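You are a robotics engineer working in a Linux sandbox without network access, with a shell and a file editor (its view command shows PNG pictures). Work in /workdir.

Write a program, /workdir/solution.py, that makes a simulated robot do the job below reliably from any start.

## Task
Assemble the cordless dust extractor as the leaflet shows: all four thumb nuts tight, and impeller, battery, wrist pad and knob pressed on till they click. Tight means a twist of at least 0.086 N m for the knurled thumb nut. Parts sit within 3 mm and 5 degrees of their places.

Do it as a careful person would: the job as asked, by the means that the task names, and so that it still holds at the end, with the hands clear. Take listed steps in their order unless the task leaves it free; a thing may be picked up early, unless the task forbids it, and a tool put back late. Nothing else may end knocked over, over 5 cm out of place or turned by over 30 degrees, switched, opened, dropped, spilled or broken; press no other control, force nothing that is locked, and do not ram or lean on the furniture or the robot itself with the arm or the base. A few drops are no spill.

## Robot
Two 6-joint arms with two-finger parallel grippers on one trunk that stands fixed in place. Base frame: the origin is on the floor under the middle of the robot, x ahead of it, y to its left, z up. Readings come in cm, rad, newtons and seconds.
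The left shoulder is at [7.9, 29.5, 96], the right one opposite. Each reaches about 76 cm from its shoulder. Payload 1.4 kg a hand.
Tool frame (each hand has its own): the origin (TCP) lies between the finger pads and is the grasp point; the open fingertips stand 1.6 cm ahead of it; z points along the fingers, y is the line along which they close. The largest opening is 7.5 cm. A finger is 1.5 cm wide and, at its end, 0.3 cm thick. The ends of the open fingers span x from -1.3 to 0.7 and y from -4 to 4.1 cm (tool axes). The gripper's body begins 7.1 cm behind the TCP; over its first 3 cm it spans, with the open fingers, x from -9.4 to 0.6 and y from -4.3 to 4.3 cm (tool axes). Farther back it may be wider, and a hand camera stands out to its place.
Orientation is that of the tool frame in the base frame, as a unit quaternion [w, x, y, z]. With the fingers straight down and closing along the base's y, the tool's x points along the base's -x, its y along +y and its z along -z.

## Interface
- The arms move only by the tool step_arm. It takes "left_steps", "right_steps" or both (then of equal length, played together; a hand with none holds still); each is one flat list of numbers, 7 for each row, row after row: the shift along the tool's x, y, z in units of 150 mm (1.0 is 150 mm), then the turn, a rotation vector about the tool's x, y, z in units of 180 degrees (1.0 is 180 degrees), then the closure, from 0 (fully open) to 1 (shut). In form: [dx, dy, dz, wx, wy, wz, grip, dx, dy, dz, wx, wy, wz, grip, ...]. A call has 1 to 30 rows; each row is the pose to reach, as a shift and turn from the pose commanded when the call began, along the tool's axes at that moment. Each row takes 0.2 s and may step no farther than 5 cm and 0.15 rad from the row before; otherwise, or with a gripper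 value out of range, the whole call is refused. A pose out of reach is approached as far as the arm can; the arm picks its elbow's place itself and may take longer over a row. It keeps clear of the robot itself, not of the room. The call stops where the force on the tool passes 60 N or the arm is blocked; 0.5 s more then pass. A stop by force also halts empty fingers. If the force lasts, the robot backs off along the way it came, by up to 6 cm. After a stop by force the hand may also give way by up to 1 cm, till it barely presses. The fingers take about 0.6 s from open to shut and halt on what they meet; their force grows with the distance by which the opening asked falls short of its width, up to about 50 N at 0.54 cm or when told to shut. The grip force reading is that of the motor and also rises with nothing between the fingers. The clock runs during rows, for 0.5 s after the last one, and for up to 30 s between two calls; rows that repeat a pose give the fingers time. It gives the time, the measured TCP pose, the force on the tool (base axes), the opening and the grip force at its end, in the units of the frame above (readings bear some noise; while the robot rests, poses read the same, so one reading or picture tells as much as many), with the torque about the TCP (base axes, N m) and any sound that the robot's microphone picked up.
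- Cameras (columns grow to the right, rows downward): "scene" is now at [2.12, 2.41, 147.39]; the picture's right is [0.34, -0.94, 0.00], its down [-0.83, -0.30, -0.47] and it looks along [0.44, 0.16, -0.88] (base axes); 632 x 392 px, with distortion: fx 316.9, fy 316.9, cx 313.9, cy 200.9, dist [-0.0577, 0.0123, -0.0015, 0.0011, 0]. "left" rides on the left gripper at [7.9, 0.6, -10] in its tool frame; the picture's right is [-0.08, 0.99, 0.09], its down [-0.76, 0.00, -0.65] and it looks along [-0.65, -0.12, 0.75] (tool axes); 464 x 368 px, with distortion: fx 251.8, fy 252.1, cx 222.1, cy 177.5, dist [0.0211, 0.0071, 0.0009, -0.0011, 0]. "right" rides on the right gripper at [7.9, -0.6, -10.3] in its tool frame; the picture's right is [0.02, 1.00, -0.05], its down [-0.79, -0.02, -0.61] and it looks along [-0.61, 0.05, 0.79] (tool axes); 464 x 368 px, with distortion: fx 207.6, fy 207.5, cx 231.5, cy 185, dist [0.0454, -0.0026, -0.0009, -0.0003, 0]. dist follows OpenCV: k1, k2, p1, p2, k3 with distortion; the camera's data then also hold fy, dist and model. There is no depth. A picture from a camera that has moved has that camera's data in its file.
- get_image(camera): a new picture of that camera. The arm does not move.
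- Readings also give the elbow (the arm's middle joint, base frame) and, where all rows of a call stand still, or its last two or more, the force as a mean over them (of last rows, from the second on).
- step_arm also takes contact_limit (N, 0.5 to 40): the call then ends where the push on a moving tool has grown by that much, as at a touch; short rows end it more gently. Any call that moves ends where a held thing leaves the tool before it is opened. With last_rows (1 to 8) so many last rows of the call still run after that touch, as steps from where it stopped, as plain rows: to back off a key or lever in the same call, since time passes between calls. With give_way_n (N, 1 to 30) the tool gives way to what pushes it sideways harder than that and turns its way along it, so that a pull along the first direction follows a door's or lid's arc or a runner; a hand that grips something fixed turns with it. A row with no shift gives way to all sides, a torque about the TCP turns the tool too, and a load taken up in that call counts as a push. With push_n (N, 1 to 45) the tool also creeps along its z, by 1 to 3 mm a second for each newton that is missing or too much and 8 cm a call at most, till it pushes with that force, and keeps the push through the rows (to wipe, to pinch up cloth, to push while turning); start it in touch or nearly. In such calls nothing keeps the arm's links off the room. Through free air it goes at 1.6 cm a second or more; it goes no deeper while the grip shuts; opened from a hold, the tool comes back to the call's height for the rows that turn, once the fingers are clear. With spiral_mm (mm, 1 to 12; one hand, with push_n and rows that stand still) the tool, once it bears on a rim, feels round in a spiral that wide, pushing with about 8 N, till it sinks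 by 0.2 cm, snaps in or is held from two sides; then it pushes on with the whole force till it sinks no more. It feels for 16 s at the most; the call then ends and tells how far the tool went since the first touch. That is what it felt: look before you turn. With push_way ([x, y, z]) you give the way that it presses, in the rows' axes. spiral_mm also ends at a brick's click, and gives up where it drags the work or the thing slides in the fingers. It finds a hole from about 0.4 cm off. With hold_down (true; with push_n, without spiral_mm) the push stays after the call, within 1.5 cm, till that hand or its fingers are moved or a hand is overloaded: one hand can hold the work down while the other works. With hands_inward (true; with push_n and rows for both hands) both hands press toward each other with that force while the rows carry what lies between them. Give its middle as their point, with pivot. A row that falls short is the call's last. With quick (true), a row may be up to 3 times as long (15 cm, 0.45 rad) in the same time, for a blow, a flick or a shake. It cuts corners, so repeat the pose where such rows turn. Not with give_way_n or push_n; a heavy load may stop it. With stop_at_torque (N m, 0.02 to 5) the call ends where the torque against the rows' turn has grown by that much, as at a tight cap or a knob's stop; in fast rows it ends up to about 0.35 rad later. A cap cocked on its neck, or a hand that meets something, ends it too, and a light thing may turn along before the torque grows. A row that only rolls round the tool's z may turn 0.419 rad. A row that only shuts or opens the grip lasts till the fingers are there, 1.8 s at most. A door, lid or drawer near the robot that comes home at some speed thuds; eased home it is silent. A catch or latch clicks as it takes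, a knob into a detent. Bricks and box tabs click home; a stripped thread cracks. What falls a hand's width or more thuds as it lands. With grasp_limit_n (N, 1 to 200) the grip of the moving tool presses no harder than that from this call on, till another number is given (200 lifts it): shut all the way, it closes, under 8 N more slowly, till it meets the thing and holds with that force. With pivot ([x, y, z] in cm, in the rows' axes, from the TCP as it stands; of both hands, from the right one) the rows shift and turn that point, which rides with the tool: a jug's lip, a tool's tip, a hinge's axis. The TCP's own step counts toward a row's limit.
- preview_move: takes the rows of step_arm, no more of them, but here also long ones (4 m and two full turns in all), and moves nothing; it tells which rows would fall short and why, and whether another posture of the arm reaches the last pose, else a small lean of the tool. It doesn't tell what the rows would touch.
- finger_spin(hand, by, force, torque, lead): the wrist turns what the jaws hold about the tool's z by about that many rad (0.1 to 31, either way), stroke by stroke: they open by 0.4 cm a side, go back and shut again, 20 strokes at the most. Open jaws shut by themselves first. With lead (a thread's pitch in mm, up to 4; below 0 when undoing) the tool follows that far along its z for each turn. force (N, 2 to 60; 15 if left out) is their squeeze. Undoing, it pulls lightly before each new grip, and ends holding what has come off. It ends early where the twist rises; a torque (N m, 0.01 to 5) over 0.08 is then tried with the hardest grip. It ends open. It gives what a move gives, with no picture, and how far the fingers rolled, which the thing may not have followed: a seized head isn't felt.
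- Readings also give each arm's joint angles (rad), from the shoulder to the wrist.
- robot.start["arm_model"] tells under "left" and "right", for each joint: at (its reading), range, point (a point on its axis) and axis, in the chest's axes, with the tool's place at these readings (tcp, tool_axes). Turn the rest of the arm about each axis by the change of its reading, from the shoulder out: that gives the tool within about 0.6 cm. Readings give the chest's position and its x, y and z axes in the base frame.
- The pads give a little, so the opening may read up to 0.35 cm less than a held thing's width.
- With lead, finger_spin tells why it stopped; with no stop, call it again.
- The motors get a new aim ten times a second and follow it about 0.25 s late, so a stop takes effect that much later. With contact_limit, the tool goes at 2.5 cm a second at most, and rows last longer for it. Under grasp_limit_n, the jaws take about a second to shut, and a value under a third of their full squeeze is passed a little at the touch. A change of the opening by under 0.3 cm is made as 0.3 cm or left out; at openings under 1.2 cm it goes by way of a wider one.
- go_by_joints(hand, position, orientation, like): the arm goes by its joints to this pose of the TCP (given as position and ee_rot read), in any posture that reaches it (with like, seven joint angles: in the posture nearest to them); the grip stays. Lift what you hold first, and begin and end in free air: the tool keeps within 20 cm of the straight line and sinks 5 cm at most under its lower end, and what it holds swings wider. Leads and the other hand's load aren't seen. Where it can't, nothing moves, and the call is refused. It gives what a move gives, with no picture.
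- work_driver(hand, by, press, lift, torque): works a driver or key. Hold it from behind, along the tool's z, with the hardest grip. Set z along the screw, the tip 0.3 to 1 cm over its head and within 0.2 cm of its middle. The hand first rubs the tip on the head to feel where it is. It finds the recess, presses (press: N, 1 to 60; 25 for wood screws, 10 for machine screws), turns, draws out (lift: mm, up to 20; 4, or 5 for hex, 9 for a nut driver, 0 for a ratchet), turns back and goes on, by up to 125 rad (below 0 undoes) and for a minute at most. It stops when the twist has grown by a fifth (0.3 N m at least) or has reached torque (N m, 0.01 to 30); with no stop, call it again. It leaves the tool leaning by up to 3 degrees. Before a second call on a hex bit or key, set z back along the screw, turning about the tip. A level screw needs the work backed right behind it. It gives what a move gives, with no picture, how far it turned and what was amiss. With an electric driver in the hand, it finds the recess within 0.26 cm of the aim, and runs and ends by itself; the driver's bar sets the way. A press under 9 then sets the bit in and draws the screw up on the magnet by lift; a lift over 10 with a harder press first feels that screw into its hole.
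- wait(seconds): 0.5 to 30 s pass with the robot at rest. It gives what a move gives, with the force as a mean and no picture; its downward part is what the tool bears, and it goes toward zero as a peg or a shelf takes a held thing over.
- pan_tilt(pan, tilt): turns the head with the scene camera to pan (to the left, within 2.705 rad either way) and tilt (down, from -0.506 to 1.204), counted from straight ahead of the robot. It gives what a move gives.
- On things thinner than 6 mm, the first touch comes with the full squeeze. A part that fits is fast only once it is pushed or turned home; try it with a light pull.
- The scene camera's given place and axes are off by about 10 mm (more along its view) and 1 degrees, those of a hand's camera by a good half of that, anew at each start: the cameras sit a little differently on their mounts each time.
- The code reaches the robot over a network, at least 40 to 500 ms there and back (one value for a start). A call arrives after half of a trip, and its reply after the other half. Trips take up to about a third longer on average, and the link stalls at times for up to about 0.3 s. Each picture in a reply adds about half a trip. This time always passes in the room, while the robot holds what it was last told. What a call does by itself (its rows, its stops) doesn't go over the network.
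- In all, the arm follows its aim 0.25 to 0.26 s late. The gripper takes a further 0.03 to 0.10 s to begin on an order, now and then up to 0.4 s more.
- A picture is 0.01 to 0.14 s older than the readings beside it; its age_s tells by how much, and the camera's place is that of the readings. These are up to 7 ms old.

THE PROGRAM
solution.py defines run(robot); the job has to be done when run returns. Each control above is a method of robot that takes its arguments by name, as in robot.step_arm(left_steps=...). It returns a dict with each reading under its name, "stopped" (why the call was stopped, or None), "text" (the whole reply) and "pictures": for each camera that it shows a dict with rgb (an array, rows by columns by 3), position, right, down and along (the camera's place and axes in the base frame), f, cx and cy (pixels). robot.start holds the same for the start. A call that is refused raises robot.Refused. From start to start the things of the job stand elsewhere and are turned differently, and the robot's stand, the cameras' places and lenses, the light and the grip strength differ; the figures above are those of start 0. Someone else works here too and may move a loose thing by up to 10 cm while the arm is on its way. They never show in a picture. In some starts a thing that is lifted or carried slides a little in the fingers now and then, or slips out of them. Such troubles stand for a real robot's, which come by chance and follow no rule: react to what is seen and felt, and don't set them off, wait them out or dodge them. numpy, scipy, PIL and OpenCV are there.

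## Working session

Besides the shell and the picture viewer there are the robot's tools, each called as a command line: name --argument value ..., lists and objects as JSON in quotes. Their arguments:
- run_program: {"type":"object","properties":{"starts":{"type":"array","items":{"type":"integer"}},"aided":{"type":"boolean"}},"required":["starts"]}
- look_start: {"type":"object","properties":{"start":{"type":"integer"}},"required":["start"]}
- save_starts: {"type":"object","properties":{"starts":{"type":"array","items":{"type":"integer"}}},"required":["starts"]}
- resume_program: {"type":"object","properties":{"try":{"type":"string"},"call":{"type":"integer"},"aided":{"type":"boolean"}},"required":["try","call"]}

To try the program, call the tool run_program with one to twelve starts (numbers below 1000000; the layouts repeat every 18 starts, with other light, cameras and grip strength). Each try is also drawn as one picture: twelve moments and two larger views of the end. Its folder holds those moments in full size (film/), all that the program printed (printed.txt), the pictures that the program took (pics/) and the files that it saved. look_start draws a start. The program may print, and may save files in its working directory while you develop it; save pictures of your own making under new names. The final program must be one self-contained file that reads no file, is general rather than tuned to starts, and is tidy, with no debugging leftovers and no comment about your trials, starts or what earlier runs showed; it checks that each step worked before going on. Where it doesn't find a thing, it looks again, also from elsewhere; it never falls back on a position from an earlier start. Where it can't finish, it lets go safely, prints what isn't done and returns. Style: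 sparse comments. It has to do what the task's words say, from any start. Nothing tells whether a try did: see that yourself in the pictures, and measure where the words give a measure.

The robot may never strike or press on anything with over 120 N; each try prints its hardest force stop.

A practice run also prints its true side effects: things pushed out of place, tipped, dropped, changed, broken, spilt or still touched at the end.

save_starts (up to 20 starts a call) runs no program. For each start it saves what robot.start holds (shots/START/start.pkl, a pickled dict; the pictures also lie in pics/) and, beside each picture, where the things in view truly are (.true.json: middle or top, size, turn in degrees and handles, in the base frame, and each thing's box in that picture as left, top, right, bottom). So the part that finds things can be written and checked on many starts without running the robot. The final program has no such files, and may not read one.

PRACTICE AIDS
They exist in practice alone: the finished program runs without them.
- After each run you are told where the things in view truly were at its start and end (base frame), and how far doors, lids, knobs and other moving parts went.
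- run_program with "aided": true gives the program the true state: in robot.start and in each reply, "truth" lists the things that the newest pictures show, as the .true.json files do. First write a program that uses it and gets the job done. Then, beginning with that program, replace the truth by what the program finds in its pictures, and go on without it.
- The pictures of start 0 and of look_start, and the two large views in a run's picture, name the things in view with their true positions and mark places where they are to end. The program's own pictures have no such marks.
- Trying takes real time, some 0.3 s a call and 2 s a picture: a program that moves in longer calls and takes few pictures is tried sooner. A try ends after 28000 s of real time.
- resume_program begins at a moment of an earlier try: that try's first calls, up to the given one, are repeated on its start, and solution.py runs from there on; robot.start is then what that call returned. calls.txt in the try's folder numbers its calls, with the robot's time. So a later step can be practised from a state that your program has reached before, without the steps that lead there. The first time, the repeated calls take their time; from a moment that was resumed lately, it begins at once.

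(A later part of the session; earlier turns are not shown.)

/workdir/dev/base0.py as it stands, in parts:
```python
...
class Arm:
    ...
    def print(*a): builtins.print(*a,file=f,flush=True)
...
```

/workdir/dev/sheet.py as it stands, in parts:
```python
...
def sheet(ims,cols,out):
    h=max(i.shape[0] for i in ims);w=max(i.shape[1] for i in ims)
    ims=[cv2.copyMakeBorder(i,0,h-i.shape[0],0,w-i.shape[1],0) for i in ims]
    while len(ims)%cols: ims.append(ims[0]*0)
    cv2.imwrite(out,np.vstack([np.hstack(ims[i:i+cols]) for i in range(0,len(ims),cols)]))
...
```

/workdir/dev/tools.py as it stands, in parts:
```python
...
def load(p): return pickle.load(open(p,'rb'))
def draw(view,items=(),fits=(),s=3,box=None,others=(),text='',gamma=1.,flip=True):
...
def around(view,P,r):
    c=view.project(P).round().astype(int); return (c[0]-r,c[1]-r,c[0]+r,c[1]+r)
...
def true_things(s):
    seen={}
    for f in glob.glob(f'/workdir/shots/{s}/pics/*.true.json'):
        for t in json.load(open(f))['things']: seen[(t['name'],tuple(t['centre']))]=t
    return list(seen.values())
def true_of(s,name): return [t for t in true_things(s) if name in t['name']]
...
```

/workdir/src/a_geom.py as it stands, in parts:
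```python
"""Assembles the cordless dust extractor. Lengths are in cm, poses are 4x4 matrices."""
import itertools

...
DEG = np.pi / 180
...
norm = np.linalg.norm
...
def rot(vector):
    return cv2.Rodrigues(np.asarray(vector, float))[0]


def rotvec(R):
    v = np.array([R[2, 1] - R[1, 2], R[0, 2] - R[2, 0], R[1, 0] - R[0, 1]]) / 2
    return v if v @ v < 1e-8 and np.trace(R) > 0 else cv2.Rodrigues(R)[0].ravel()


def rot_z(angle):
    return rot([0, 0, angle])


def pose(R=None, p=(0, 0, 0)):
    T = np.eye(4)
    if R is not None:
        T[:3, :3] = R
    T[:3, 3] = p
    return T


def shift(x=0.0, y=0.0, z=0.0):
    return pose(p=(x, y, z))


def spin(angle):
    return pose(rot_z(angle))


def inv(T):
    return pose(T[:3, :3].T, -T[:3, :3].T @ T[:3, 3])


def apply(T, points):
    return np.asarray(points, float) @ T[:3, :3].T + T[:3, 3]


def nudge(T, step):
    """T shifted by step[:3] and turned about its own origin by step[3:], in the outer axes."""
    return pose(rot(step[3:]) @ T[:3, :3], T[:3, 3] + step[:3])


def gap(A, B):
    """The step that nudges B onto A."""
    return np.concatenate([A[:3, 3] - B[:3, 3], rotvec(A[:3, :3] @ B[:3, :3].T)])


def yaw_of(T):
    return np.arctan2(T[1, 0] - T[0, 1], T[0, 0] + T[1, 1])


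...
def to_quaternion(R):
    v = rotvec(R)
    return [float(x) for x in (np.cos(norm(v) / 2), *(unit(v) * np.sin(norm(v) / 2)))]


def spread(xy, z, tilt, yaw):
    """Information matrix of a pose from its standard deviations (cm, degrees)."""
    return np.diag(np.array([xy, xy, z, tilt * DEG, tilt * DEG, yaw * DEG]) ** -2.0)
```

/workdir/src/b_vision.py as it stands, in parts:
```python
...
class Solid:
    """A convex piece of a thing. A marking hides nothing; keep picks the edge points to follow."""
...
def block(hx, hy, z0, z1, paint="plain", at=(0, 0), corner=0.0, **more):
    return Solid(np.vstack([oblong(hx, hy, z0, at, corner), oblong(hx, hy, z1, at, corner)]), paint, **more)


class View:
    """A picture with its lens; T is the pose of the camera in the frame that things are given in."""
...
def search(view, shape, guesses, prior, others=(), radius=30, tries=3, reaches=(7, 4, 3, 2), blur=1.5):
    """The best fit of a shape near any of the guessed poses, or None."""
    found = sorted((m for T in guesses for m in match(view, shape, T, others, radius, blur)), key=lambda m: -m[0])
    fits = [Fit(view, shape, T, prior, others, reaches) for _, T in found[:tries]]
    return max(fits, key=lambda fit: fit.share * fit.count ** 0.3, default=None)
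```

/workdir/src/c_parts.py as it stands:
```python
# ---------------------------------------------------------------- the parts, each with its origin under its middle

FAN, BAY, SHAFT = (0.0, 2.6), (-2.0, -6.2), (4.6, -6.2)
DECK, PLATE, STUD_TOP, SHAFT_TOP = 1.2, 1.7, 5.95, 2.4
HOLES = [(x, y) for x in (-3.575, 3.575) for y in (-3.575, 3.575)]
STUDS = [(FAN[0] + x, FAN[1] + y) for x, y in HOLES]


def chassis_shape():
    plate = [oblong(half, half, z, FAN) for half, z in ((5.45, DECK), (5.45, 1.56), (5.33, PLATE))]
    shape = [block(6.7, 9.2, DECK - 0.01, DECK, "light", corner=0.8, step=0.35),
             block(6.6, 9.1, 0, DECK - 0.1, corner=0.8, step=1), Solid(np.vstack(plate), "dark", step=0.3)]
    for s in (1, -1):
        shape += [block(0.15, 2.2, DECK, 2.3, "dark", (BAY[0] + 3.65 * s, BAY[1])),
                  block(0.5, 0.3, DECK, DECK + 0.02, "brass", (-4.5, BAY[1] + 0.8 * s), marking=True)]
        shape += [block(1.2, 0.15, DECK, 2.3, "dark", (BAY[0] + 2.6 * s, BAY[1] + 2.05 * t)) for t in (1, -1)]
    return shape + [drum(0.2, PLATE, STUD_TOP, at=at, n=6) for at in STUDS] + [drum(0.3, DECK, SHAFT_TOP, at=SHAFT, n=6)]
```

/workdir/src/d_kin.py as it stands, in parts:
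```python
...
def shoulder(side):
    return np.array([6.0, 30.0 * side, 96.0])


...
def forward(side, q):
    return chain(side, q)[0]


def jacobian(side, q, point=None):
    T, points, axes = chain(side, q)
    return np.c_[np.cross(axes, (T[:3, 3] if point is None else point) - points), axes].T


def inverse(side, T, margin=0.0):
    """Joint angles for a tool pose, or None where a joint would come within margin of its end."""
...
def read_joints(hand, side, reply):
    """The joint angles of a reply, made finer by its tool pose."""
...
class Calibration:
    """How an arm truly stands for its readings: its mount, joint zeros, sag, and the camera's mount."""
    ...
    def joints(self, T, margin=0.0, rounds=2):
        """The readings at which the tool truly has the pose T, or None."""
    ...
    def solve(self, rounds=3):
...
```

View /workdir/start0/pics/000_scene.png

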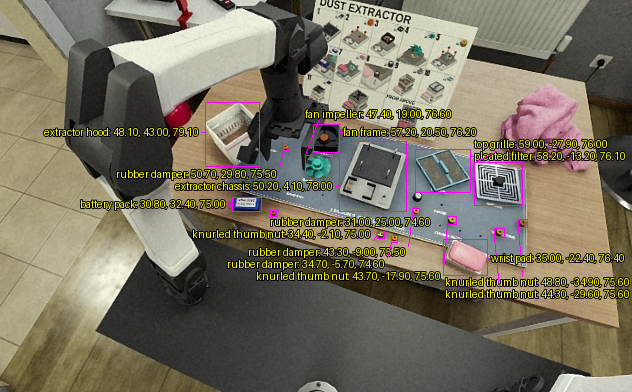

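```bash
cd /workdir && cat > /tmp/t1.py <<'E'
exec(open('/workdir/dev/tools.py').read())
names={'frame':'fan frame','imp':'impeller','bat':'battery','pad':'wrist pad','hood':'hood','filter':'filter','grille':'grille'}
ims=[]
L=load('runs/005_start4/log.pkl')
for i in (25,27,29,31,37,35,41,47,57):
    t,r=L[i];v=View(list(r['pictures'].values())[0]);th=[x for x in r['truth'] if names[t] in x['name']][0]
    b=th['box'];c=((b[0]+b[2])//2,(b[1]+b[3])//2);rr=int(max(b[2]-b[0],b[3]-b[1])*.55)
    ims.append(draw(v,s=240/rr,box=(c[0]-rr,c[1]-rr,c[0]+rr,c[1]+rr),gamma=.65,text=str(i)))
sheet(ims,3,'v/a.png')
E
python3 /tmp/t1.py
```

```text
Traceback (most recent call last):
  File "/tmp/t1.py", line 7, in <module>
    b=th['box'];c=((b[0]+b[2])//2,(b[1]+b[3])//2);rr=int(max(b[2]-b[0],b[3]-b[1])*.55)
      ~~^^^^^^^
KeyError: 'box'
```

View /workdir/v/a.png

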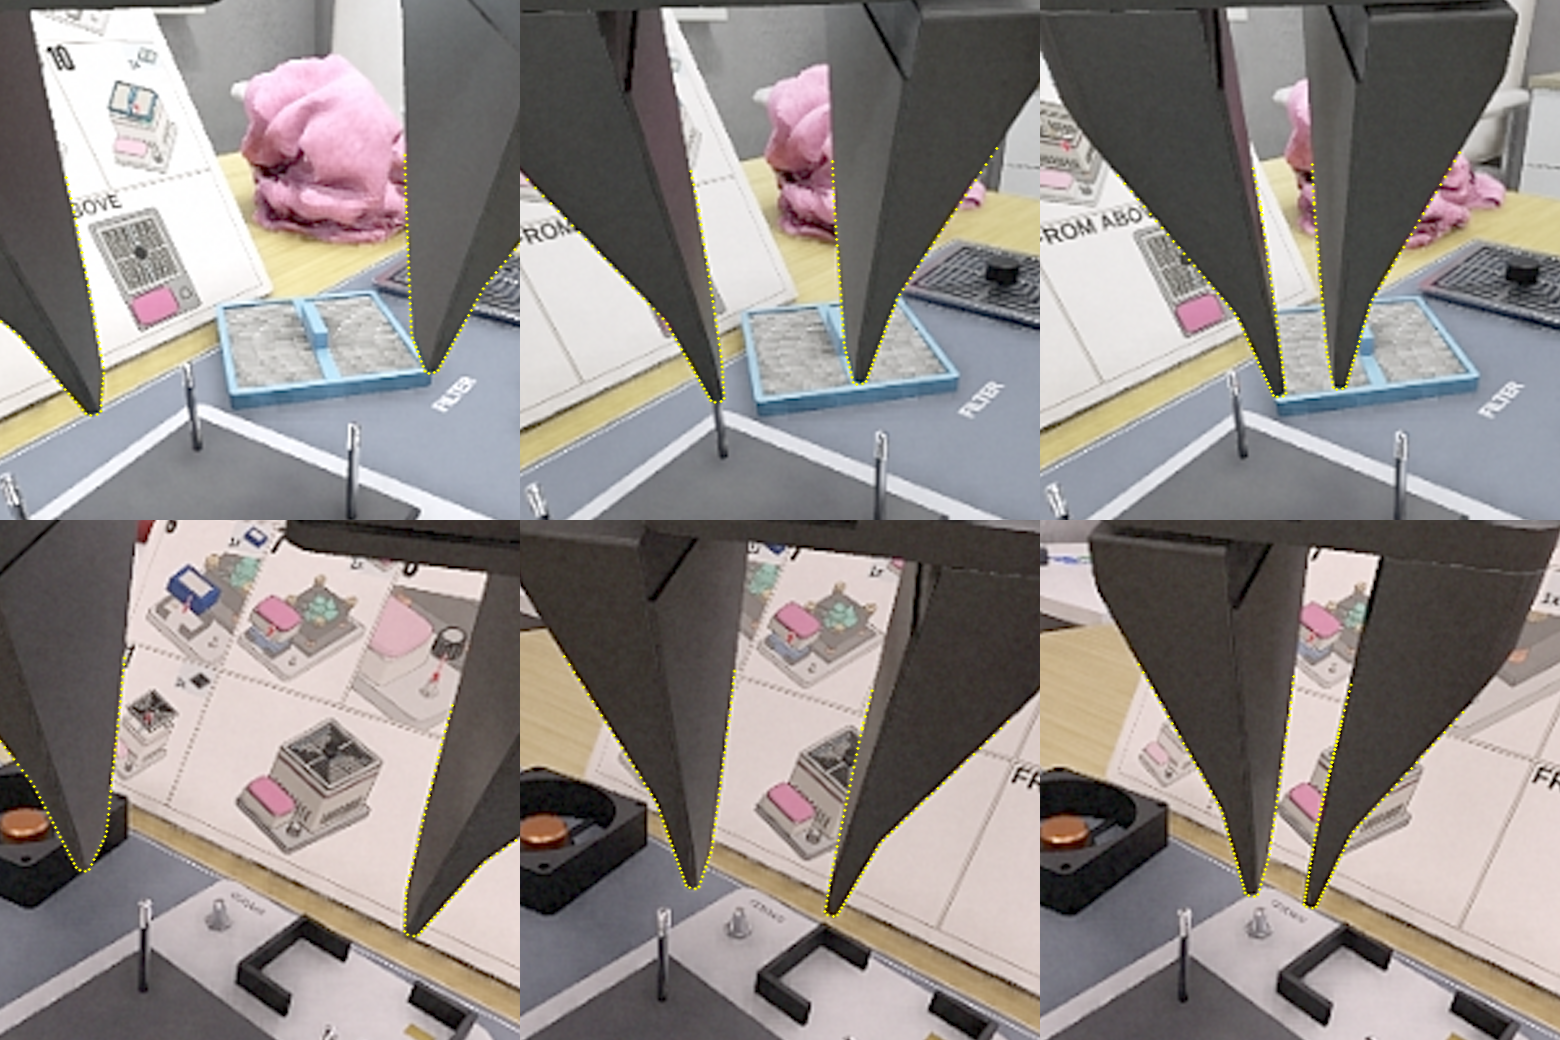

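```bash
cd /workdir && cat > /tmp/t1.py <<'E'
exec(open('/workdir/dev/tools.py').read())
names={'frame':'fan frame','imp':'impeller','bat':'battery','pad':'wrist pad','hood':'hood','filter':'filter','grille':'grille'}
ims=[]
L=load('runs/005_start4/log.pkl')
for i in (25,27,29,31,37,35,41,47,57):
    t,r=L[i];v=View(list(r['pictures'].values())[0]);th=[x for x in r['truth'] if names[t] in x['name']][0]
    c=np.array(th['centre']);rr=int(v.focal[0]*7/norm(c-v.T[:3,3]))
    ims.append(draw(v,s=220/rr,box=around(v,c,rr),gamma=.65,text=str(i)))
sheet(ims,3,'v/a.png')
for run in ('008_start11','008_start7','008_start12'):
  L=load(f'runs/{run}/log.pkl')
  for hand,side in (('left',1),('right',-1)):
    X=[];Y=[]
    for t,r in L:
        if t=='state' and r[0]==hand:
            h,qc,r=r;q=read_joints(h,side,r);X.append(qc-q);Y.append(-jacobian(side,q).T@np.r_[np.array(r[h+'_wrist_force'])/100,r[h+'_wrist_torque']])
    X=np.array(X);Y=np.array(Y)
    print(run,hand,len(X),np.array([np.polyfit(X[:,j],Y[:,j],1)[0] for j in range(6)]).round(1),np.array([np.std(Y[:,j]-np.polyval(np.polyfit(X[:,j],Y[:,j],1),X[:,j])) for j in range(6)]).round(2))
E
python3 /tmp/t1.py
```

```text
008_start11 left 54 [ 0.   1.  53.  -3.1 -0.1  0. ] [0.37 0.7  1.31 1.13 0.12 0.13]
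008_start11 right 54 [  0.1   0.8  -3.9 -34.4  -0.1   0. ] [0.35 0.66 1.64 0.85 0.13 0.16]
008_start7 left 54 [-2.2  1.6 -2.2  3.3 -0.5  0. ] [0.48 0.91 1.85 1.53 0.12 0.18]
008_start7 right 54 [28.5  1.5 -3.7 -5.8 -0.5  0. ] [0.36 0.84 1.95 1.42 0.14 0.21]
008_start12 left 54 [ -1.7 -13.9  -1.8   3.7   0.2  -0. ] [0.39 0.53 1.58 1.05 0.14 0.13]
008_start12 right 54 [ -0.5   1.6  -2.  -11.9   0.   -0. ] [0.39 0.71 1.7  1.16 0.14 0.19]
```

View /workdir/v/a.png

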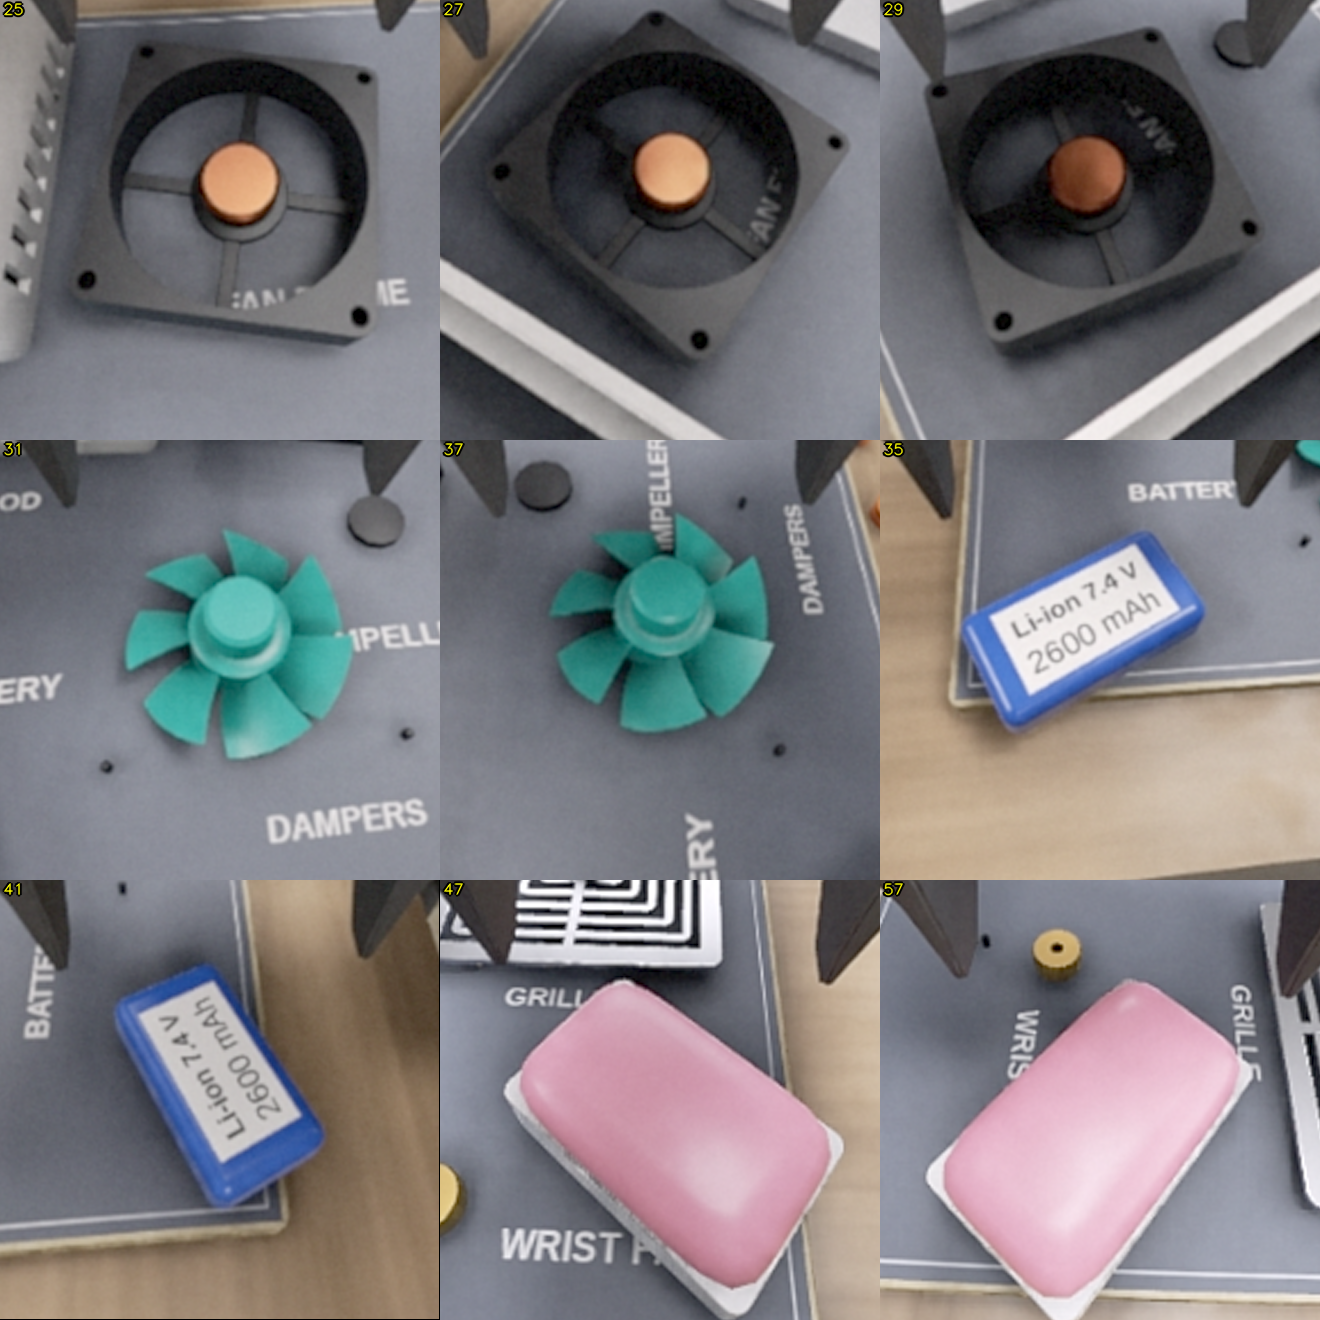

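```bash
cd /workdir && cat > /tmp/t1.py <<'E'
exec(open('/workdir/dev/tools.py').read())
for s in range(17):
    th=true_things(s);c=true_of(s,'chassis')[0]
    d=lambda t:[np.hypot(t['centre'][0]-6,t['centre'][1]-30*k) for k in (1,-1)]
    print(s,'ch',c['centre'][:2],c['yaw'],np.round(d(c)),' '.join(f"{t['name'].split()[-1][:4]}{'LR'[np.argmin(d(t))]}{min(d(t)):.0f}" for t in th if min(d(t))>50 or min(d(t))<22))
E
python3 /tmp/t1.py; cat runs/008_start11/calls.txt | head -5; ls runs/008_start11
```

```text
0 ch [50.2, 4.1] -92.0 [51. 56.] chasL51 framL52 filtR55 grilR53
1 ch [51.1, -6.5] 79.0 [58. 51.] chasR51 framL53 hoodL51
2 ch [52.1, 1.0] -45.0 [54. 56.] chasL54 filtR67 grilR75 nutR60 nutR65 nutR55 padR58
3 ch [56.6, -4.5] 79.0 [61. 57.] chasR57 hoodL55 filtR52 grilR52
4 ch [34.2, 5.1] 89.0 [38. 45.] dampL18 dampL21 nutR16 nutR15 packL18
5 ch [42.3, -5.0] 95.0 [50. 44.] framL51 nutR17 nutR21
6 ch [47.1, 9.7] 80.0 [46. 57.] dampL21 hoodL52 filtR55 grilR52
7 ch [52.5, -7.3] 84.0 [60. 52.] chasR52 framL57 hoodL51
8 ch [37.8, -15.0] 94.0 [55. 35.] framL56 hoodL51 padR19
9 ch [39.8, 0.8] -94.0 [45. 46.] nutR18 packL18
10 ch [54.9, 3.4] -85.0 [56. 59.] chasL56 framL58 hoodL53 filtR58 grilR58 nutR52
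11 ch [40.1, -0.9] -83.0 [46. 45.] nutR20
12 ch [39.5, 5.9] -91.0 [41. 49.] nutR20 packL17 padR22
13 ch [33.5, 13.0] -83.0 [32. 51.] dampL18 dampL13
14 ch [47.7, 4.2] -85.0 [49. 54.] framL50
15 ch [47.2, 4.5] -94.0 [48. 54.] nutR22
16 ch [56.3, -3.1] 88.0 [60. 57.] chasR57 framL53 hoodL50 filtR54 grilR57
1 2.8 s step_arm
2 5.8 s step_arm
3 6.0 s get_image
4 10.9 s step_arm
5 11.0 s get_image
calls.txt
film
film.png
log.pkl
out.txt
pics
printed.txt
solution.py
```

```bash
cd /workdir && cat >> src/c_parts.py <<'E'
def finger_shape(width):
    cuts = [[(x, y + width / 2, z) for x in xs for y in ys] for z, xs, ys in (
        (1.37, (-0.61, 0.64), (0, 0.276)), (-1.34, (-2.88, 0.65), (0.068, 0.758)), (-5.3, (-6.95, 0.666), (0.483, 2.41)))]
    shape = []
    for s in (1, -1):
        tip, knuckle, root = np.array(cuts) * [1, s, 1]
        shape += [Solid([*tip, *knuckle], "dark", step=0.15),
                  Solid([*knuckle, *root], "dark", keep=lambda x, y, z: (x > 0) & (z > -4.5) | (z > -2), step=0.15)]
    return shape + [block(5.2, 5.5, -10, -5.3, at=(-4.4, 0), step=5)]


E
cat > src/e_arm.py <<'E'
# ---------------------------------------------------------------- one arm

class Trouble(Exception):
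    """A step did not go as planned."""


class Arm:
    """Drives an arm by its joints, allowing for their friction and play. q is where the links stand."""

    PLAY = np.array([2.6, 1.0, 0.3, 0.8, 1.8, 2.0]) * 1e-3
    DRAG = np.array([8, 30, 15, 17, 18, 20]) * 1e-3
    STIFFNESS = np.array([80, 80, 80, 10, 10, 10.0])

    def __init__(self, robot, hand):
        self.robot, self.hand, self.side = robot, hand, 1 if hand == "left" else -1
        self.motor = read_joints(hand, self.side, robot.start)
        self.q, self.aim = self.motor.copy(), self.motor.copy()
        self.trail = np.outer([0, 1, -1], self.DRAG)
        self.width = self.opening = robot.start[hand + "_grip_width"]
        camera = View(robot.start["pictures"].get(hand) or robot.get_image(camera=hand)["pictures"][hand]).given
        self.cal = Calibration(self.side, inv(forward(self.side, self.q)) @ camera)
        self.sounds = []

    @property
    def tool(self):
        return self.cal.tool(self.q)

    def read(self, reply):
        self.reply = reply
        self.motor = read_joints(self.hand, self.side, reply)
        self.q = np.clip(self.q, self.motor - self.PLAY, self.motor + self.PLAY)
        self.width = reply[self.hand + "_grip_width"]
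        why = reply["stopped"] or next((key for key in reply if "out of reach" in key), None)
        dev_reply(self, reply)  #dev
        return why

    def play(self, aims, openings=None, **options):
        """Sends the motors through these aims; gives why the call ended early, or None."""
        openings = np.broadcast_to(self.opening if openings is None else openings, len(aims))
        rows, last = [], self.aim
        for aim, opening in zip(aims, openings):
            step = gap(forward(self.side, aim), forward(self.side, last))
            parts = int(max(norm(step[:3]) / 4.5, norm(step[3:]) / 0.14)) + 1
            rows += [(last + (aim - last) * (k + 1) / parts, opening) for k in range(parts)]
            last = aim
        for first in range(0, len(rows), 30):
            origin, steps = inv(forward(self.side, self.aim)), []
            for self.aim, self.opening in rows[first:first + 30]:
                T = origin @ forward(self.side, self.aim)
                steps += [*T[:3, 3] / 15, *rotvec(T[:3, :3]) / np.pi, np.clip(1 - self.opening / 7.5, 0, 1)]
            why = self.read(self.robot.step_arm(**{self.hand + "_steps": [float(x) for x in steps]}, **options))
            if why:
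                return why
        return None

    def follow(self, path, opening=None, extra=0.0, **options):
        """Leads the links along a path of joint angles, each motor aiming ahead by its friction."""
        aims, way, turn, last = [], np.zeros(6, int), self.q.copy(), self.q.copy()
        for q in path:
            now = np.where(abs(q - last) > 0.0006, np.sign(q - last), way).astype(int)
            turn = np.where(now != way, last, turn)
            way, last = now, np.where((q - last) * now > 0, q, last)
            aims.append(q + way * self.PLAY + self.trail[way, range(6)])
        before = self.motor
        why = self.play(np.array(aims) + extra, opening, **options)
        ran = (abs(last - turn) > 0.02) & (abs(self.motor - before) > 0.008)
        if not why and not np.any(extra):
            self.q = np.where(ran, self.motor - way * self.PLAY, self.q)
            lag = way * np.clip(way * (self.aim - self.motor), 0.4 * self.DRAG, 1.8 * self.DRAG)
            self.trail[way, range(6)] += 0.5 * ran * (lag - self.trail[way, range(6)])
        return why

    def sweep(self, q0, q1, pace=4.0):
        """Rows of an even joint move in steps of up to pace cm, easing off at the end."""
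        poses = [forward(self.side, q0 + (q1 - q0) * k / 6) for k in range(7)]
        steps = np.array([gap(a, b) for a, b in zip(poses[1:], poses)])
        n = int(6 * max(norm(steps[:, :3], axis=1).max(), norm(steps[:, 3:], axis=1).max() * 31) / pace) + 1
        return [q0 + (q1 - q0) * k / n for k in (*range(1, n), n - 0.4, n - 0.1, n)]

    def look(self):
        reply = self.robot.get_image(camera=self.hand)
        view = View(reply["pictures"][self.hand])
        view.q, view.tool, view.width = self.q.copy(), self.tool, self.width
        view.T = view.tool @ self.cal.mount
        view.fingers = (finger_shape(round(self.width, 2)), view.tool)
        dev_view(self, view, reply)  #dev
        return view

    def learn_fingers(self, view):
        """Notes where the camera sees its own fingers."""
        camera, view.T = view.T, self.cal.mount
        shape, prior = view.fingers[0], spread(0.8, 0.8, 1, 1)
        if self.cal.finger_fits:
            fit = Fit(view, shape, np.eye(4), prior)
        else:
            fit = search(view, shape, [shift(z=z) for z in (-0.7, 0, 0.7)], prior, radius=30, reaches=(10, 7, 4, 3, 2))
        if fit and fit.share > 0.5:
            cov = np.linalg.inv(fit.info / 10 + prior) + np.linalg.inv(spread(0.03, 0.03, 0.3, 0.3))
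            self.cal.finger_fits.append((inv(view.T) @ fit.T, np.linalg.inv(cov)))
        view.T = camera
        return fit


E
sed -i 's/^def finger_shape/@functools.lru_cache(64)\ndef finger_shape/' src/c_parts.py
sed -i 's/^import itertools/import functools\nimport itertools/' src/a_geom.py
cat > dev/hooks.py <<'E'
import pickle, time, os, builtins, traceback
np.set_printoptions(suppress=True, linewidth=220, precision=2)
DEV = dict(n=0, clock=0., truth=None, out=None, log=None, tag='')
USUAL_KEYS = ('clock', 'position', 'ee_rot', 'wrist_force', 'wrist_torque', 'grip_width', 'grasp_force', 'joint angles', 'elbow', 'chest', 'head pan', 'stopped', 'text', 'pictures', 'truth', 'mean')
def say(*a):
    if DEV['out'] is None: DEV['out'] = open('out.txt', 'w')
    builtins.print('%6.1f' % DEV['clock'], *[round(float(x), 2) if isinstance(x, (float, np.floating)) else x for x in a], file=DEV['out'], flush=True)
def keep(kind, **d):
    if DEV['log'] is None: DEV['log'] = open('log.pk', 'wb')
    pickle.dump(dict(kind=kind, clock=DEV['clock'], tag=DEV['tag'], **d), DEV['log']); DEV['log'].flush()
def dev_reply(arm, r):
    DEV['clock'] = r['clock']
    odd = {k: v for k, v in r.items() if not any(u in k for u in USUAL_KEYS)}
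    if odd or r['stopped']: say('  !!', arm.hand, r['stopped'], odd)
    keep('reply', hand=arm.hand, aim=arm.aim, motor=arm.motor, q=arm.q, tool=arm.tool, r={k: v for k, v in r.items() if k not in ('truth', 'pictures')})
def dev_view(arm, view, r):
    view.n = DEV['n']; DEV['n'] += 1; DEV['truth'] = view.truth = r.get('truth')
    name = arm.hand if arm else 'scene'
    pic = dict(r['pictures'][name]); pic['rgb'] = cv2.imencode('.png', pic['rgb'])[1]
    keep('view', n=view.n, hand=name, pic=pic, T=view.T, truth=view.truth, **(dict(q=view.q, tool=view.tool, width=view.width, x=arm.cal.x, told=arm.cal.told_mount, creep=gap(view.given, forward(arm.side, arm.motor) @ arm.cal.told_mount)) if arm else {}))
def truth_of(name, truth=None): return [t for t in (truth or DEV['truth'] or []) if name in t['name']]
def tpose(t): return pose(rot_z(t['yaw'] * DEG), [*t['centre'][:2], t['foot_top_z'][0]])
def show(T): return '(%.2f %.2f %.2f | %.1f %.1f y%.1f)' % (*T[:3, 3], T[0, 2] / DEG, T[1, 2] / DEG, yaw_of(T) / DEG)
def showgap(e): return '[%.1f %.1f %.1f mm | %.1f %.1f %.1f]' % (*e[:3] * 10, *e[3:] / DEG)
E
cat > dev/build.sh <<'E'
#!/bin/bash
# usage: build.sh [experiment.py]   (dev build)   |  build.sh final
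cd /workdir
if [ "$1" = final ]; then cat src/[a-z]_*.py | grep -v '#dev$' > solution.py
else cat src/[a-z]_*.py dev/hooks.py "$@" > solution.py; fi
python3 -c "exec(open('/workdir/solution.py').read())" && wc -l solution.py
E
chmod +x dev/build.sh
cat >> dev/tools.py <<'E'
exec(open('/workdir/dev/hooks.py').read())
def runlog(run):
    run=glob.glob(f'/workdir/runs/{run}')[0];out=[]
    with open(run+'/log.pk','rb') as f:
        while True:
            try: out.append(pickle.load(f))
            except Exception: return out
def mkview(d):
    v=View({**d['pic'],'rgb':cv2.imdecode(d['pic']['rgb'],1)});v.T=d['T'];v.n=d['n'];v.truth=d['truth'];v.tag=d['tag'];v.hand=d['hand'];v.d=d
    if 'tool' in d: v.q,v.tool,v.width=d['q'],d['tool'],d['width'];v.fingers=(finger_shape(round(v.width,2)),v.tool)
    return v
def views(run,tag=None,ns=None): return [mkview(d) for d in runlog(run) if d['kind']=='view' and (tag is None or d['tag']==tag) and (ns is None or d['n'] in ns)]
E
cat > dev/common.py <<'E'
def grip_pose(point, yaw, pitch=0.0, lean=0.0):
    return pose(rot_z(yaw) @ rot([0, -pitch, 0]) @ rot([lean, 0, 0]) @ FINGERS_DOWN, point)
def heading(arm, p):
    d = p - shoulder(arm.side); return np.arctan2(d[1], d[0])
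def goto(arm, T, opening=None, pace=4., **kw):
    q = arm.cal.joints(T, 0.05)
    if q is None: say('noik', show(T)); return False
    arm.follow(arm.sweep(arm.q, q, pace), opening, **kw)
    say('goto', arm.hand, (arm.q - q) * 1e3, showgap(gap(arm.tool, T)))
    return True
def line(arm, T, opening=None, pace=2., **kw):
    T0 = arm.tool; e = gap(T, T0); n = int(max(norm(e[:3]), norm(e[3:]) * 31) / pace) + 1
    Q = [arm.cal.joints(nudge(T0, e * k / n)) for k in (*range(1, n), n - .4, n - .1, n)]
    why = arm.follow(Q, opening, **kw)
    say('line', arm.hand, (arm.q - Q[-1]) * 1e3, showgap(gap(arm.tool, T)))
    return why
def view_pose(arm, point, yaw, pitch, lean, distance):
    T = grip_pose(point, heading(arm, point) + yaw * DEG, pitch * DEG, lean * DEG)
    C = T @ arm.cal.mount
    return shift(*(point - apply(C, [0, -0.15 * distance, distance]))) @ T
def calibrate(arm, C):
    shape = chassis_shape(); point = apply(C, [0, 0, 1.5]); DEV['tag'] = 'cal'
    for yaw, pitch, lean, d, w in ((0,0,0,27,7.5),(-35,10,0,25,3),(-75,0,-20,25,5),(-80,15,20,25,2),(-30,-20,15,26,4),(0,25,0,24,1.6),(30,-20,-15,26,6),(80,15,-20,25,2.5),(75,0,20,25,7.5),(35,10,0,25,3.5)):
        T = view_pose(arm, point, yaw, pitch, lean, d)
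        T = shift(z=max(0, C[2, 3] + 12 - T[2, 3])) @ T
        if not goto(arm, T, w): continue
        v = arm.look(); f = arm.learn_fingers(v); arm.cal.solve(); v.T = arm.tool @ arm.cal.mount
        fingers = (v.fingers[0], arm.tool)
        first = len(arm.cal.sightings) < 3
        fit = search(v, shape, [C @ spin(a * DEG) for a in ((-5, 0, 5) if first else (0,))], spread(2, 2, 4, 5), [fingers], 55 if first else 25)
        say('cal', v.n, f.share, fit.share, fit.count, showgap(gap(fit.T, C)))
        if fit.share > .55: arm.cal.add(arm.q, v, fit, C); arm.cal.solve()
    say(arm.cal.x[:3], arm.cal.x[3:18] * 1e3, arm.cal.x[18:21], arm.cal.x[21:] * 1e3); say(arm.trail * 1e3)
def park(arm): goto(arm, grip_pose([26, 48 * arm.side, 98], 0.5 * arm.side))
def alltruth(robot):
    return robot.start['truth']
E
cat > dev/e1.py <<'E'
def run(robot):
    L, R = Arm(robot, 'left'), Arm(robot, 'right'); tr = robot.start['truth']
    C = tpose(truth_of('chassis', tr)[0])
    park(L); park(R)
    for arm in (L, R):
        calibrate(arm, C)
        seen = set()
        for t in tr:
            p = np.array(t['centre'])
            if 'chassis' in t['name'] or 'board' in t['name'] or t['name'] in seen or (p[1] > 0) != (arm.side > 0) or p[0] < 26: continue
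            seen.add(t['name']); DEV['tag'] = t['name']
            for yaw, pitch in ((0, -20), (-60, 0), (0, 20), (60, 0)):
                T = view_pose(arm, p, yaw, pitch, 0, 20)
                T = shift(z=max(0, C[2, 3] + (12.5 if arm is L else 9) - T[2, 3])) @ T
                if T[0, 3] > 22 and goto(arm, T, 7.5): arm.look()
        if arm is L: park(arm)
    DEV['tag'] = 'push'
    arm = R
    p = apply(C, [*FAN, PLATE])
    T = grip_pose(p + [0, 0, 1.5], heading(arm, p), 10 * DEG)
    goto(arm, shift(z=9) @ T, 0); line(arm, shift(z=1) @ T); arm.look(); line(arm, shift(z=-.4) @ T, pace=.4)
    q0 = arm.q; aim0 = arm.aim
    for F in (0, 3, 6, 10, 15, 20, 25, 30, 35, 40, 20, 0):
        tau = jacobian(arm.side, q0, p)[:3].T @ [0, 0, -F / 100]
        why = arm.play([aim0 + tau / arm.STIFFNESS] * 3); r = arm.reply
        say(F, tau, (arm.aim - arm.motor) * 1e3, -jacobian(arm.side, arm.motor).T @ np.r_[np.array(r['right_wrist_force']) / 100, r['right_wrist_torque']], r['right_wrist_force'], showgap(gap(arm.tool, T)))
        if why: say(r['text']); break
        if F in (0, 20, 40): arm.look()
    G = shift(z=3) @ forward(arm.side, arm.motor)
    for dz in (0, .2):
        G = shift(z=dz) @ G
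        try:
            r = robot.go_by_joints(hand='right', position=[float(x) for x in G[:3, 3]], orientation=to_quaternion(G[:3, :3]))
            arm.aim = inverse(arm.side, G); arm.read(r); say(r['text'][:200], (arm.aim - arm.motor) * 1e3)
        except robot.Refused as e: say('refused', e)
    for s in (1, -1, 1, -1):
        arm.follow(arm.sweep(arm.q, arm.q - s * np.array([.03, .04, .04, -.06, .05, .05]), 1)); say((arm.aim - arm.motor) * 1e3)
    say(arm.trail * 1e3)
    line(arm, shift(z=9) @ T)
E
dev/build.sh dev/common.py dev/e1.py
```

```text
714 solution.py
```

run_program --starts '[11,9]' --aided true

```text
start 11: the program ran to its end; ended at 195 s after 117 calls; force stops 0; side effects: none; picture: runs/010_start11/film.png
truly, at the start (base frame, cm): extractor chassis middle [40.1, -0.9, 78.8], turned -83.0 degrees; rubber damper middle [32.2, 27.8, 76.3], turned 2.0 degrees; rubber damper middle [27.5, 21.8, 76.3], turned 65.0 degrees; rubber damper middle [35.2, 12.4, 76.3], turned -125.0 degrees; rubber damper middle [34.7, 18.5, 76.3], turned 135.0 degrees; fan frame middle [49.9, 16.3, 77.0], turned -72.0 degrees; extractor hood middle [47.9, 35.6, 80.0], turned -5.0 degrees; pleated filter middle [50.4, -15.6, 76.9], turned 52.0 degrees; top grille middle [47.3, -30.9, 76.8], turned -85.0 degrees; fan impeller middle [26.7, 0.7, 77.4], turned -160.0 degrees; knurled thumb nut middle [36.1, -16.3, 76.4], turned -64.0 degrees; knurled thumb nut middle [26.7, -8.6, 76.4], turned -27.0 degrees; knurled thumb nut middle [37.2, -19.7, 76.4], turned -66.0 degrees; knurled thumb nut middle [24.8, -36.1, 75.5], turned -35.0 degrees; battery pack middle [33.0, 35.4, 76.7], turned -24.0 degrees; wrist pad middle [35.3, -31.7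, 77.5], turned 102.0 degrees
truly, at the end (base frame, cm): extractor chassis middle [40.1, -0.9, 78.8], turned -83.0 degrees; rubber damper middle [32.2, 27.8, 76.3], turned 2.0 degrees; rubber damper middle [27.5, 21.8, 76.3], turned 65.0 degrees; rubber damper middle [35.2, 12.4, 76.3], turned -125.0 degrees; rubber damper middle [34.7, 18.5, 76.3], turned 135.0 degrees; fan frame middle [49.9, 16.3, 77.0], turned -72.0 degrees; extractor hood middle [47.9, 35.6, 80.0], turned -5.0 degrees; pleated filter middle [50.4, -15.6, 76.9], turned 52.0 degrees; fan impeller middle [26.7, 0.7, 77.4], turned -160.0 degrees; knurled thumb nut middle [36.1, -16.3, 76.4], turned -64.0 degrees; knurled thumb nut middle [26.8, -8.6, 76.4], turned -27.0 degrees; knurled thumb nut middle [37.2, -19.7, 76.4], turned -66.0 degrees; battery pack middle [33.0, 35.4, 76.7], turned -24.0 degrees; wrist pad middle [35.3, -31.7, 77.5], turned 102.0 degrees; speed knob middle [27.5, -15.6, 76.5], turned 27.0 degrees; extractor lesson board middle [40.7, -0.4, 75.6], turned -89.0 degrees

start 9: the program ran to its end; ended at 226 s after 125 calls; force stops 0; side effects: none; picture: runs/010_start9/film.png
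truly, at the start (base frame, cm): extractor chassis middle [39.8, 0.8, 78.0], turned -94.0 degrees; rubber damper middle [29.7, 40.1, 75.6], turned 137.0 degrees; rubber damper middle [32.4, 29.0, 75.6], turned -86.0 degrees; rubber damper middle [26.5, -5.2, 75.6], turned -4.0 degrees; rubber damper middle [28.1, 18.0, 75.6], turned -101.0 degrees; fan frame middle [47.3, 18.0, 76.3], turned 81.0 degrees; extractor hood middle [48.2, 33.3, 79.3], turned -165.0 degrees; pleated filter middle [43.3, -15.2, 76.2], turned -143.0 degrees; top grille middle [43.7, -31.7, 76.1], turned 92.0 degrees; fan impeller middle [36.3, 13.5, 76.6], turned 148.0 degrees; knurled thumb nut middle [22.4, 5.3, 75.0], turned 90.0 degrees; knurled thumb nut middle [23.7, -34.8, 75.7], turned -64.0 degrees; knurled thumb nut middle [30.6, -19.1, 75.7], turned 55.0 degrees; battery pack middle [22.5, 37.4, 75.1], turned 59.0 degrees; wrist pad middle [30.4, -26.3, 76.8], turned -7.0 degrees; speed knob middle [33.3, -11.4, 75.8], turned -69.0 degrees
truly, at the end (base frame, cm): extractor chassis middle [39.8, 0.8, 78.0], turned -94.0 degrees; rubber damper middle [29.7, 40.1, 75.6], turned 137.0 degrees; rubber damper middle [32.4, 29.0, 75.6], turned -86.0 degrees; rubber damper middle [26.5, -5.1, 75.6], turned -4.0 degrees; rubber damper middle [28.1, 18.0, 75.6], turned -101.0 degrees; fan frame middle [47.3, 18.0, 76.3], turned 81.0 degrees; extractor hood middle [48.2, 33.3, 79.3], turned -165.0 degrees; pleated filter middle [43.3, -15.2, 76.2], turned -143.0 degrees; fan impeller middle [36.3, 13.5, 76.6], turned 148.0 degrees; knurled thumb nut middle [22.4, 5.3, 75.0], turned 90.0 degrees; knurled thumb nut middle [30.6, -19.0, 75.7], turned 55.0 degrees; battery pack middle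 [22.5, 37.4, 75.1], turned 59.0 degrees; wrist pad middle [30.4, -26.3, 76.8], turned -7.0 degrees; speed knob middle [33.3, -11.4, 75.8], turned -69.0 degrees; extractor lesson board middle [38.1, 1.5, 74.9], turned -94.0 degrees; leaflet middle [65.2, -2.8, 87.4], turned -95.0 degrees
```

```bash
cd /workdir && head -34 runs/010_start11/out.txt; echo; tail -26 runs/010_start11/out.txt; grep -A1 -E "^ *[0-9.]+ cal" runs/010_start9/out.txt | grep -v goto | head -30
```

```text
   3.0   !! left None {"left joints allow a turn about the tool's z of": [1.92, -2.443]}
   3.0 goto left [-0.16 -7.33  1.3  -1.8  10.66 -5.97] [-1.3 1.6 1.6 mm | 0.8 0.0 -0.3]
   6.1   !! right None {"right joints allow a turn about the tool's z of": [2.443, -1.92]}
   6.1 goto right [-1.11 13.35 10.13  0.04  9.02 -2.52] [-2.9 -0.0 -5.3 mm | 0.5 1.4 0.1]
  10.1   !! left None {"left joints allow a turn about the tool's z of": [2.094, -2.094]}
  10.1 goto left [-0.75  8.52  7.46 -4.83 -5.58  6.97] [-1.5 0.0 -5.1 mm | 0.2 0.7 0.4]
  10.1 cal 0 0.98 0.95 540 [-0.5 5.6 -0.2 mm | 1.6 0.1 -0.4]
  12.7   !! left None {"left joints allow a turn about the tool's z of": [1.222, -2.793]}
  12.7 goto left [-0.75  9.03 -2.06  4.69  1.41 -0.59] [-0.6 1.2 -3.2 mm | 0.5 0.5 0.0]
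  12.7 cal 1 0.97 1.0 552 [0.1 0.8 0.2 mm | 0.0 -0.0 0.3]
  12.7 noik (47.69 -0.06 88.19 | -17.4 9.0 y62.8)
  15.5   !! left None {"left joints allow a turn about the tool's z of": [0.524, -3.665]}
  15.5 goto left [-1.75 -0.66 -1.77  6.04 -0.37 -1.07] [-0.2 1.0 0.4 mm | 0.1 0.2 0.0]
  15.5 cal 2 0.99 0.97 497 [-0.6 0.7 0.2 mm | 0.1 0.0 0.1]
  15.5 noik (39.06 -1.40 91.55 | 8.3 22.6 y-145.7)
  19.5   !! left None {"left joints allow a turn about the tool's z of": [2.094, -2.094]}
  19.5 goto left [ 1.01 -2.44  0.99 -0.51 -4.07  0.96] [-0.7 -0.8 0.6 mm | -0.3 0.1 -0.1]
  19.5 cal 3 0.96 1.0 548 [-0.2 0.1 -0.7 mm | 0.0 -0.1 -0.2]
  19.5 noik (41.06 4.77 90.40 | -21.6 -10.5 y61.3)
  23.3   !! left None {"left joints allow a turn about the tool's z of": [3.665, -0.524]}
  23.3 goto left [ 0.32 -8.18  5.11  3.27 -4.6   3.73] [-1.8 0.7 1.3 mm | -0.2 0.2 0.1]
  23.3 cal 4 0.85 1.0 520 [-0.2 -1.0 0.3 mm | -0.2 0.1 -0.3]
  23.3 noik (37.68 -4.98 89.74 | -10.6 16.5 y-147.2)
  26.4   !! left None {"left joints allow a turn about the tool's z of": [2.793, -1.396]}
  26.4 goto left [ 2.98  0.42  4.15 -1.23  0.09  2.52] [-1.5 -0.3 -1.2 mm | 0.1 0.1 -0.0]
  26.4 cal 5 0.87 1.0 541 [0.7 -0.1 0.5 mm | -0.1 -0.0 0.2]
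  26.4 [-0.21  0.09 -0.53] [ -0.72  -8.33   0.45  -4.01  -2.49  -9.14  -1.08 -17.06   1.56   0.     0.9    0.22   6.2   14.55   4.82] [0.35 0.1  0.79] [ 5.04 -4.32  0.95]
  26.4 [[  0.     0.     0.     0.     0.     0.  ]
 [  7.71  25.53  13.21  15.98  17.01  14.17]
 [ -8.16 -25.2  -20.81 -18.79 -15.78 -17.45]]
  29.6   !! left None {"left joints allow a turn about the tool's z of": [2.094, -2.094]}
  29.6 goto left [ 1.13  4.21  1.35 -4.18  0.93  0.43] [0.2 -0.2 -1.8 mm | 0.1 0.1 -0.1]
  32.8   !! left None {"left joints allow a turn about the tool's z of": [1.047, -3.316]}
  32.8 goto left [ 2.08 -1.59 -4.37 -0.28 -5.13 -2.65] [1.6 -1.6 1.1 mm | -0.3 -0.3 -0.3]

left_position: [25.77, 47.9, 98.33]
left_ee_rot: [-0.016, -0.243, 0.97, 0.009]
left_wrist_force: [-3.1, -4.7, -3.4]
left_wrist_torque: [0.05, -0.07, 0.04]
left_grip_width: 7.45
left_grasp [  2.58 -34.09 -23.73  33.52   0.12  -0.07]
 185.4 clock: 185.4
left_position: [25.77, 47.9, 98.33]
left_ee_rot: [-0.016, -0.243, 0.97, 0.009]
left_wrist_force: [-2.7, -3.6, -3.5]
left_wrist_torque: [0.01, -0.04, 0.03]
left_grip_width: 7.45
left_grasp [  1.93 -34.75 -21.07  15.38   0.09   0.03]
 187.2   !! right None {"right joints allow a turn about the tool's z of": [2.269, -1.92]}
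 187.2 [ -9.1  -35.78 -14.08  10.53 -17.94 -15.96]
 189.2   !! right None {"right joints allow a turn about the tool's z of": [2.094, -2.094]}
 189.2 [  7.42  23.51  10.76 -13.22  13.37  17.32]
 190.9   !! right None {"right joints allow a turn about the tool's z of": [2.269, -1.92]}
 190.9 [ -6.2  -31.52 -26.05  21.24 -15.44 -14.84]
 192.7   !! right None {"right joints allow a turn about the tool's z of": [2.094, -2.094]}
 192.7 [ 10.43  27.74  15.06 -17.91  18.29  16.41]
 192.7 [[  0.     0.     0.     0.     0.     0.  ]
 [  8.59  26.72  13.21  16.91  16.12  17.36]
 [ -7.81 -30.48 -20.75 -17.64 -15.79 -16.45]]
 195.2   !! right None {"right joints allow a turn about the tool's z of": [2.094, -2.094]}
 195.2 line right [ 1.81  5.68 -4.99  6.24 -3.91  9.16] [-1.8 1.0 -1.4 mm | 0.0 0.5 -0.4]
  11.0 cal 0 0.99 1.0 566 [-12.2 8.5 -0.6 mm | 0.2 4.3 0.7]
  13.9   !! left None {"left joints allow a turn about the tool's z of": [1.222, -2.793]}
--
  13.9 cal 1 0.98 1.0 525 [0.8 1.0 -0.8 mm | 0.2 0.1 0.5]
  13.9 noik (45.61 2.73 88.12 | -17.6 8.5 y64.2)
--
  16.9 cal 2 0.99 1.0 511 [0.8 0.6 0.3 mm | 0.0 -0.1 0.3]
  16.9 noik (36.71 -0.18 90.27 | 7.8 22.7 y-144.3)
--
  21.0 cal 3 0.96 1.0 537 [-0.2 -1.7 -0.2 mm | -0.2 0.0 -0.5]
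  21.0 noik (40.34 4.33 90.18 | -21.4 -11.0 y62.7)
--
  24.8 cal 4 0.91 1.0 497 [-0.2 -2.1 1.4 mm | -0.3 -0.1 -0.4]
  24.8 noik (38.52 -5.00 88.21 | -11.0 16.2 y-145.8)
--
  28.0 cal 5 0.99 1.0 512 [1.6 -1.6 0.7 mm | -0.3 -0.2 0.2]
  28.0 [-1.26 -0.51 -0.21] [  1.97 -14.45  -0.02   0.18  -5.76   4.02 -49.27  36.06 -22.63   0.     1.22   0.55   7.95  13.82   4.82] [-0.07 -0.38 -0.14] [ -6.66 -11.24  -7.68]
--
  88.5 cal 19 0.9 0.98 515 [-4.4 2.0 0.8 mm | -0.3 0.5 2.0]
  91.4   !! right None {"right joints allow a turn about the tool's z of": [1.396, -2.793]}
--
  91.4 cal 20 0.98 1.0 514 [0.3 0.5 1.2 mm | 0.0 -0.2 -0.0]
  91.4 noik (36.84 6.03 87.43 | -10.6 -16.5 y147.3)
--
  94.4 cal 21 0.93 1.0 500 [-0.3 0.3 -0.7 mm | 0.1 0.0 0.0]
  94.4 noik (39.09 -3.65 89.21 | -21.7 10.4 y-61.2)
--
  98.5 cal 22 0.91 0.98 523 [0.3 -1.9 -0.1 mm | -0.1 0.0 -0.5]
  98.5 noik (37.44 0.01 89.77 | 8.4 -22.5 y145.8)
--
```

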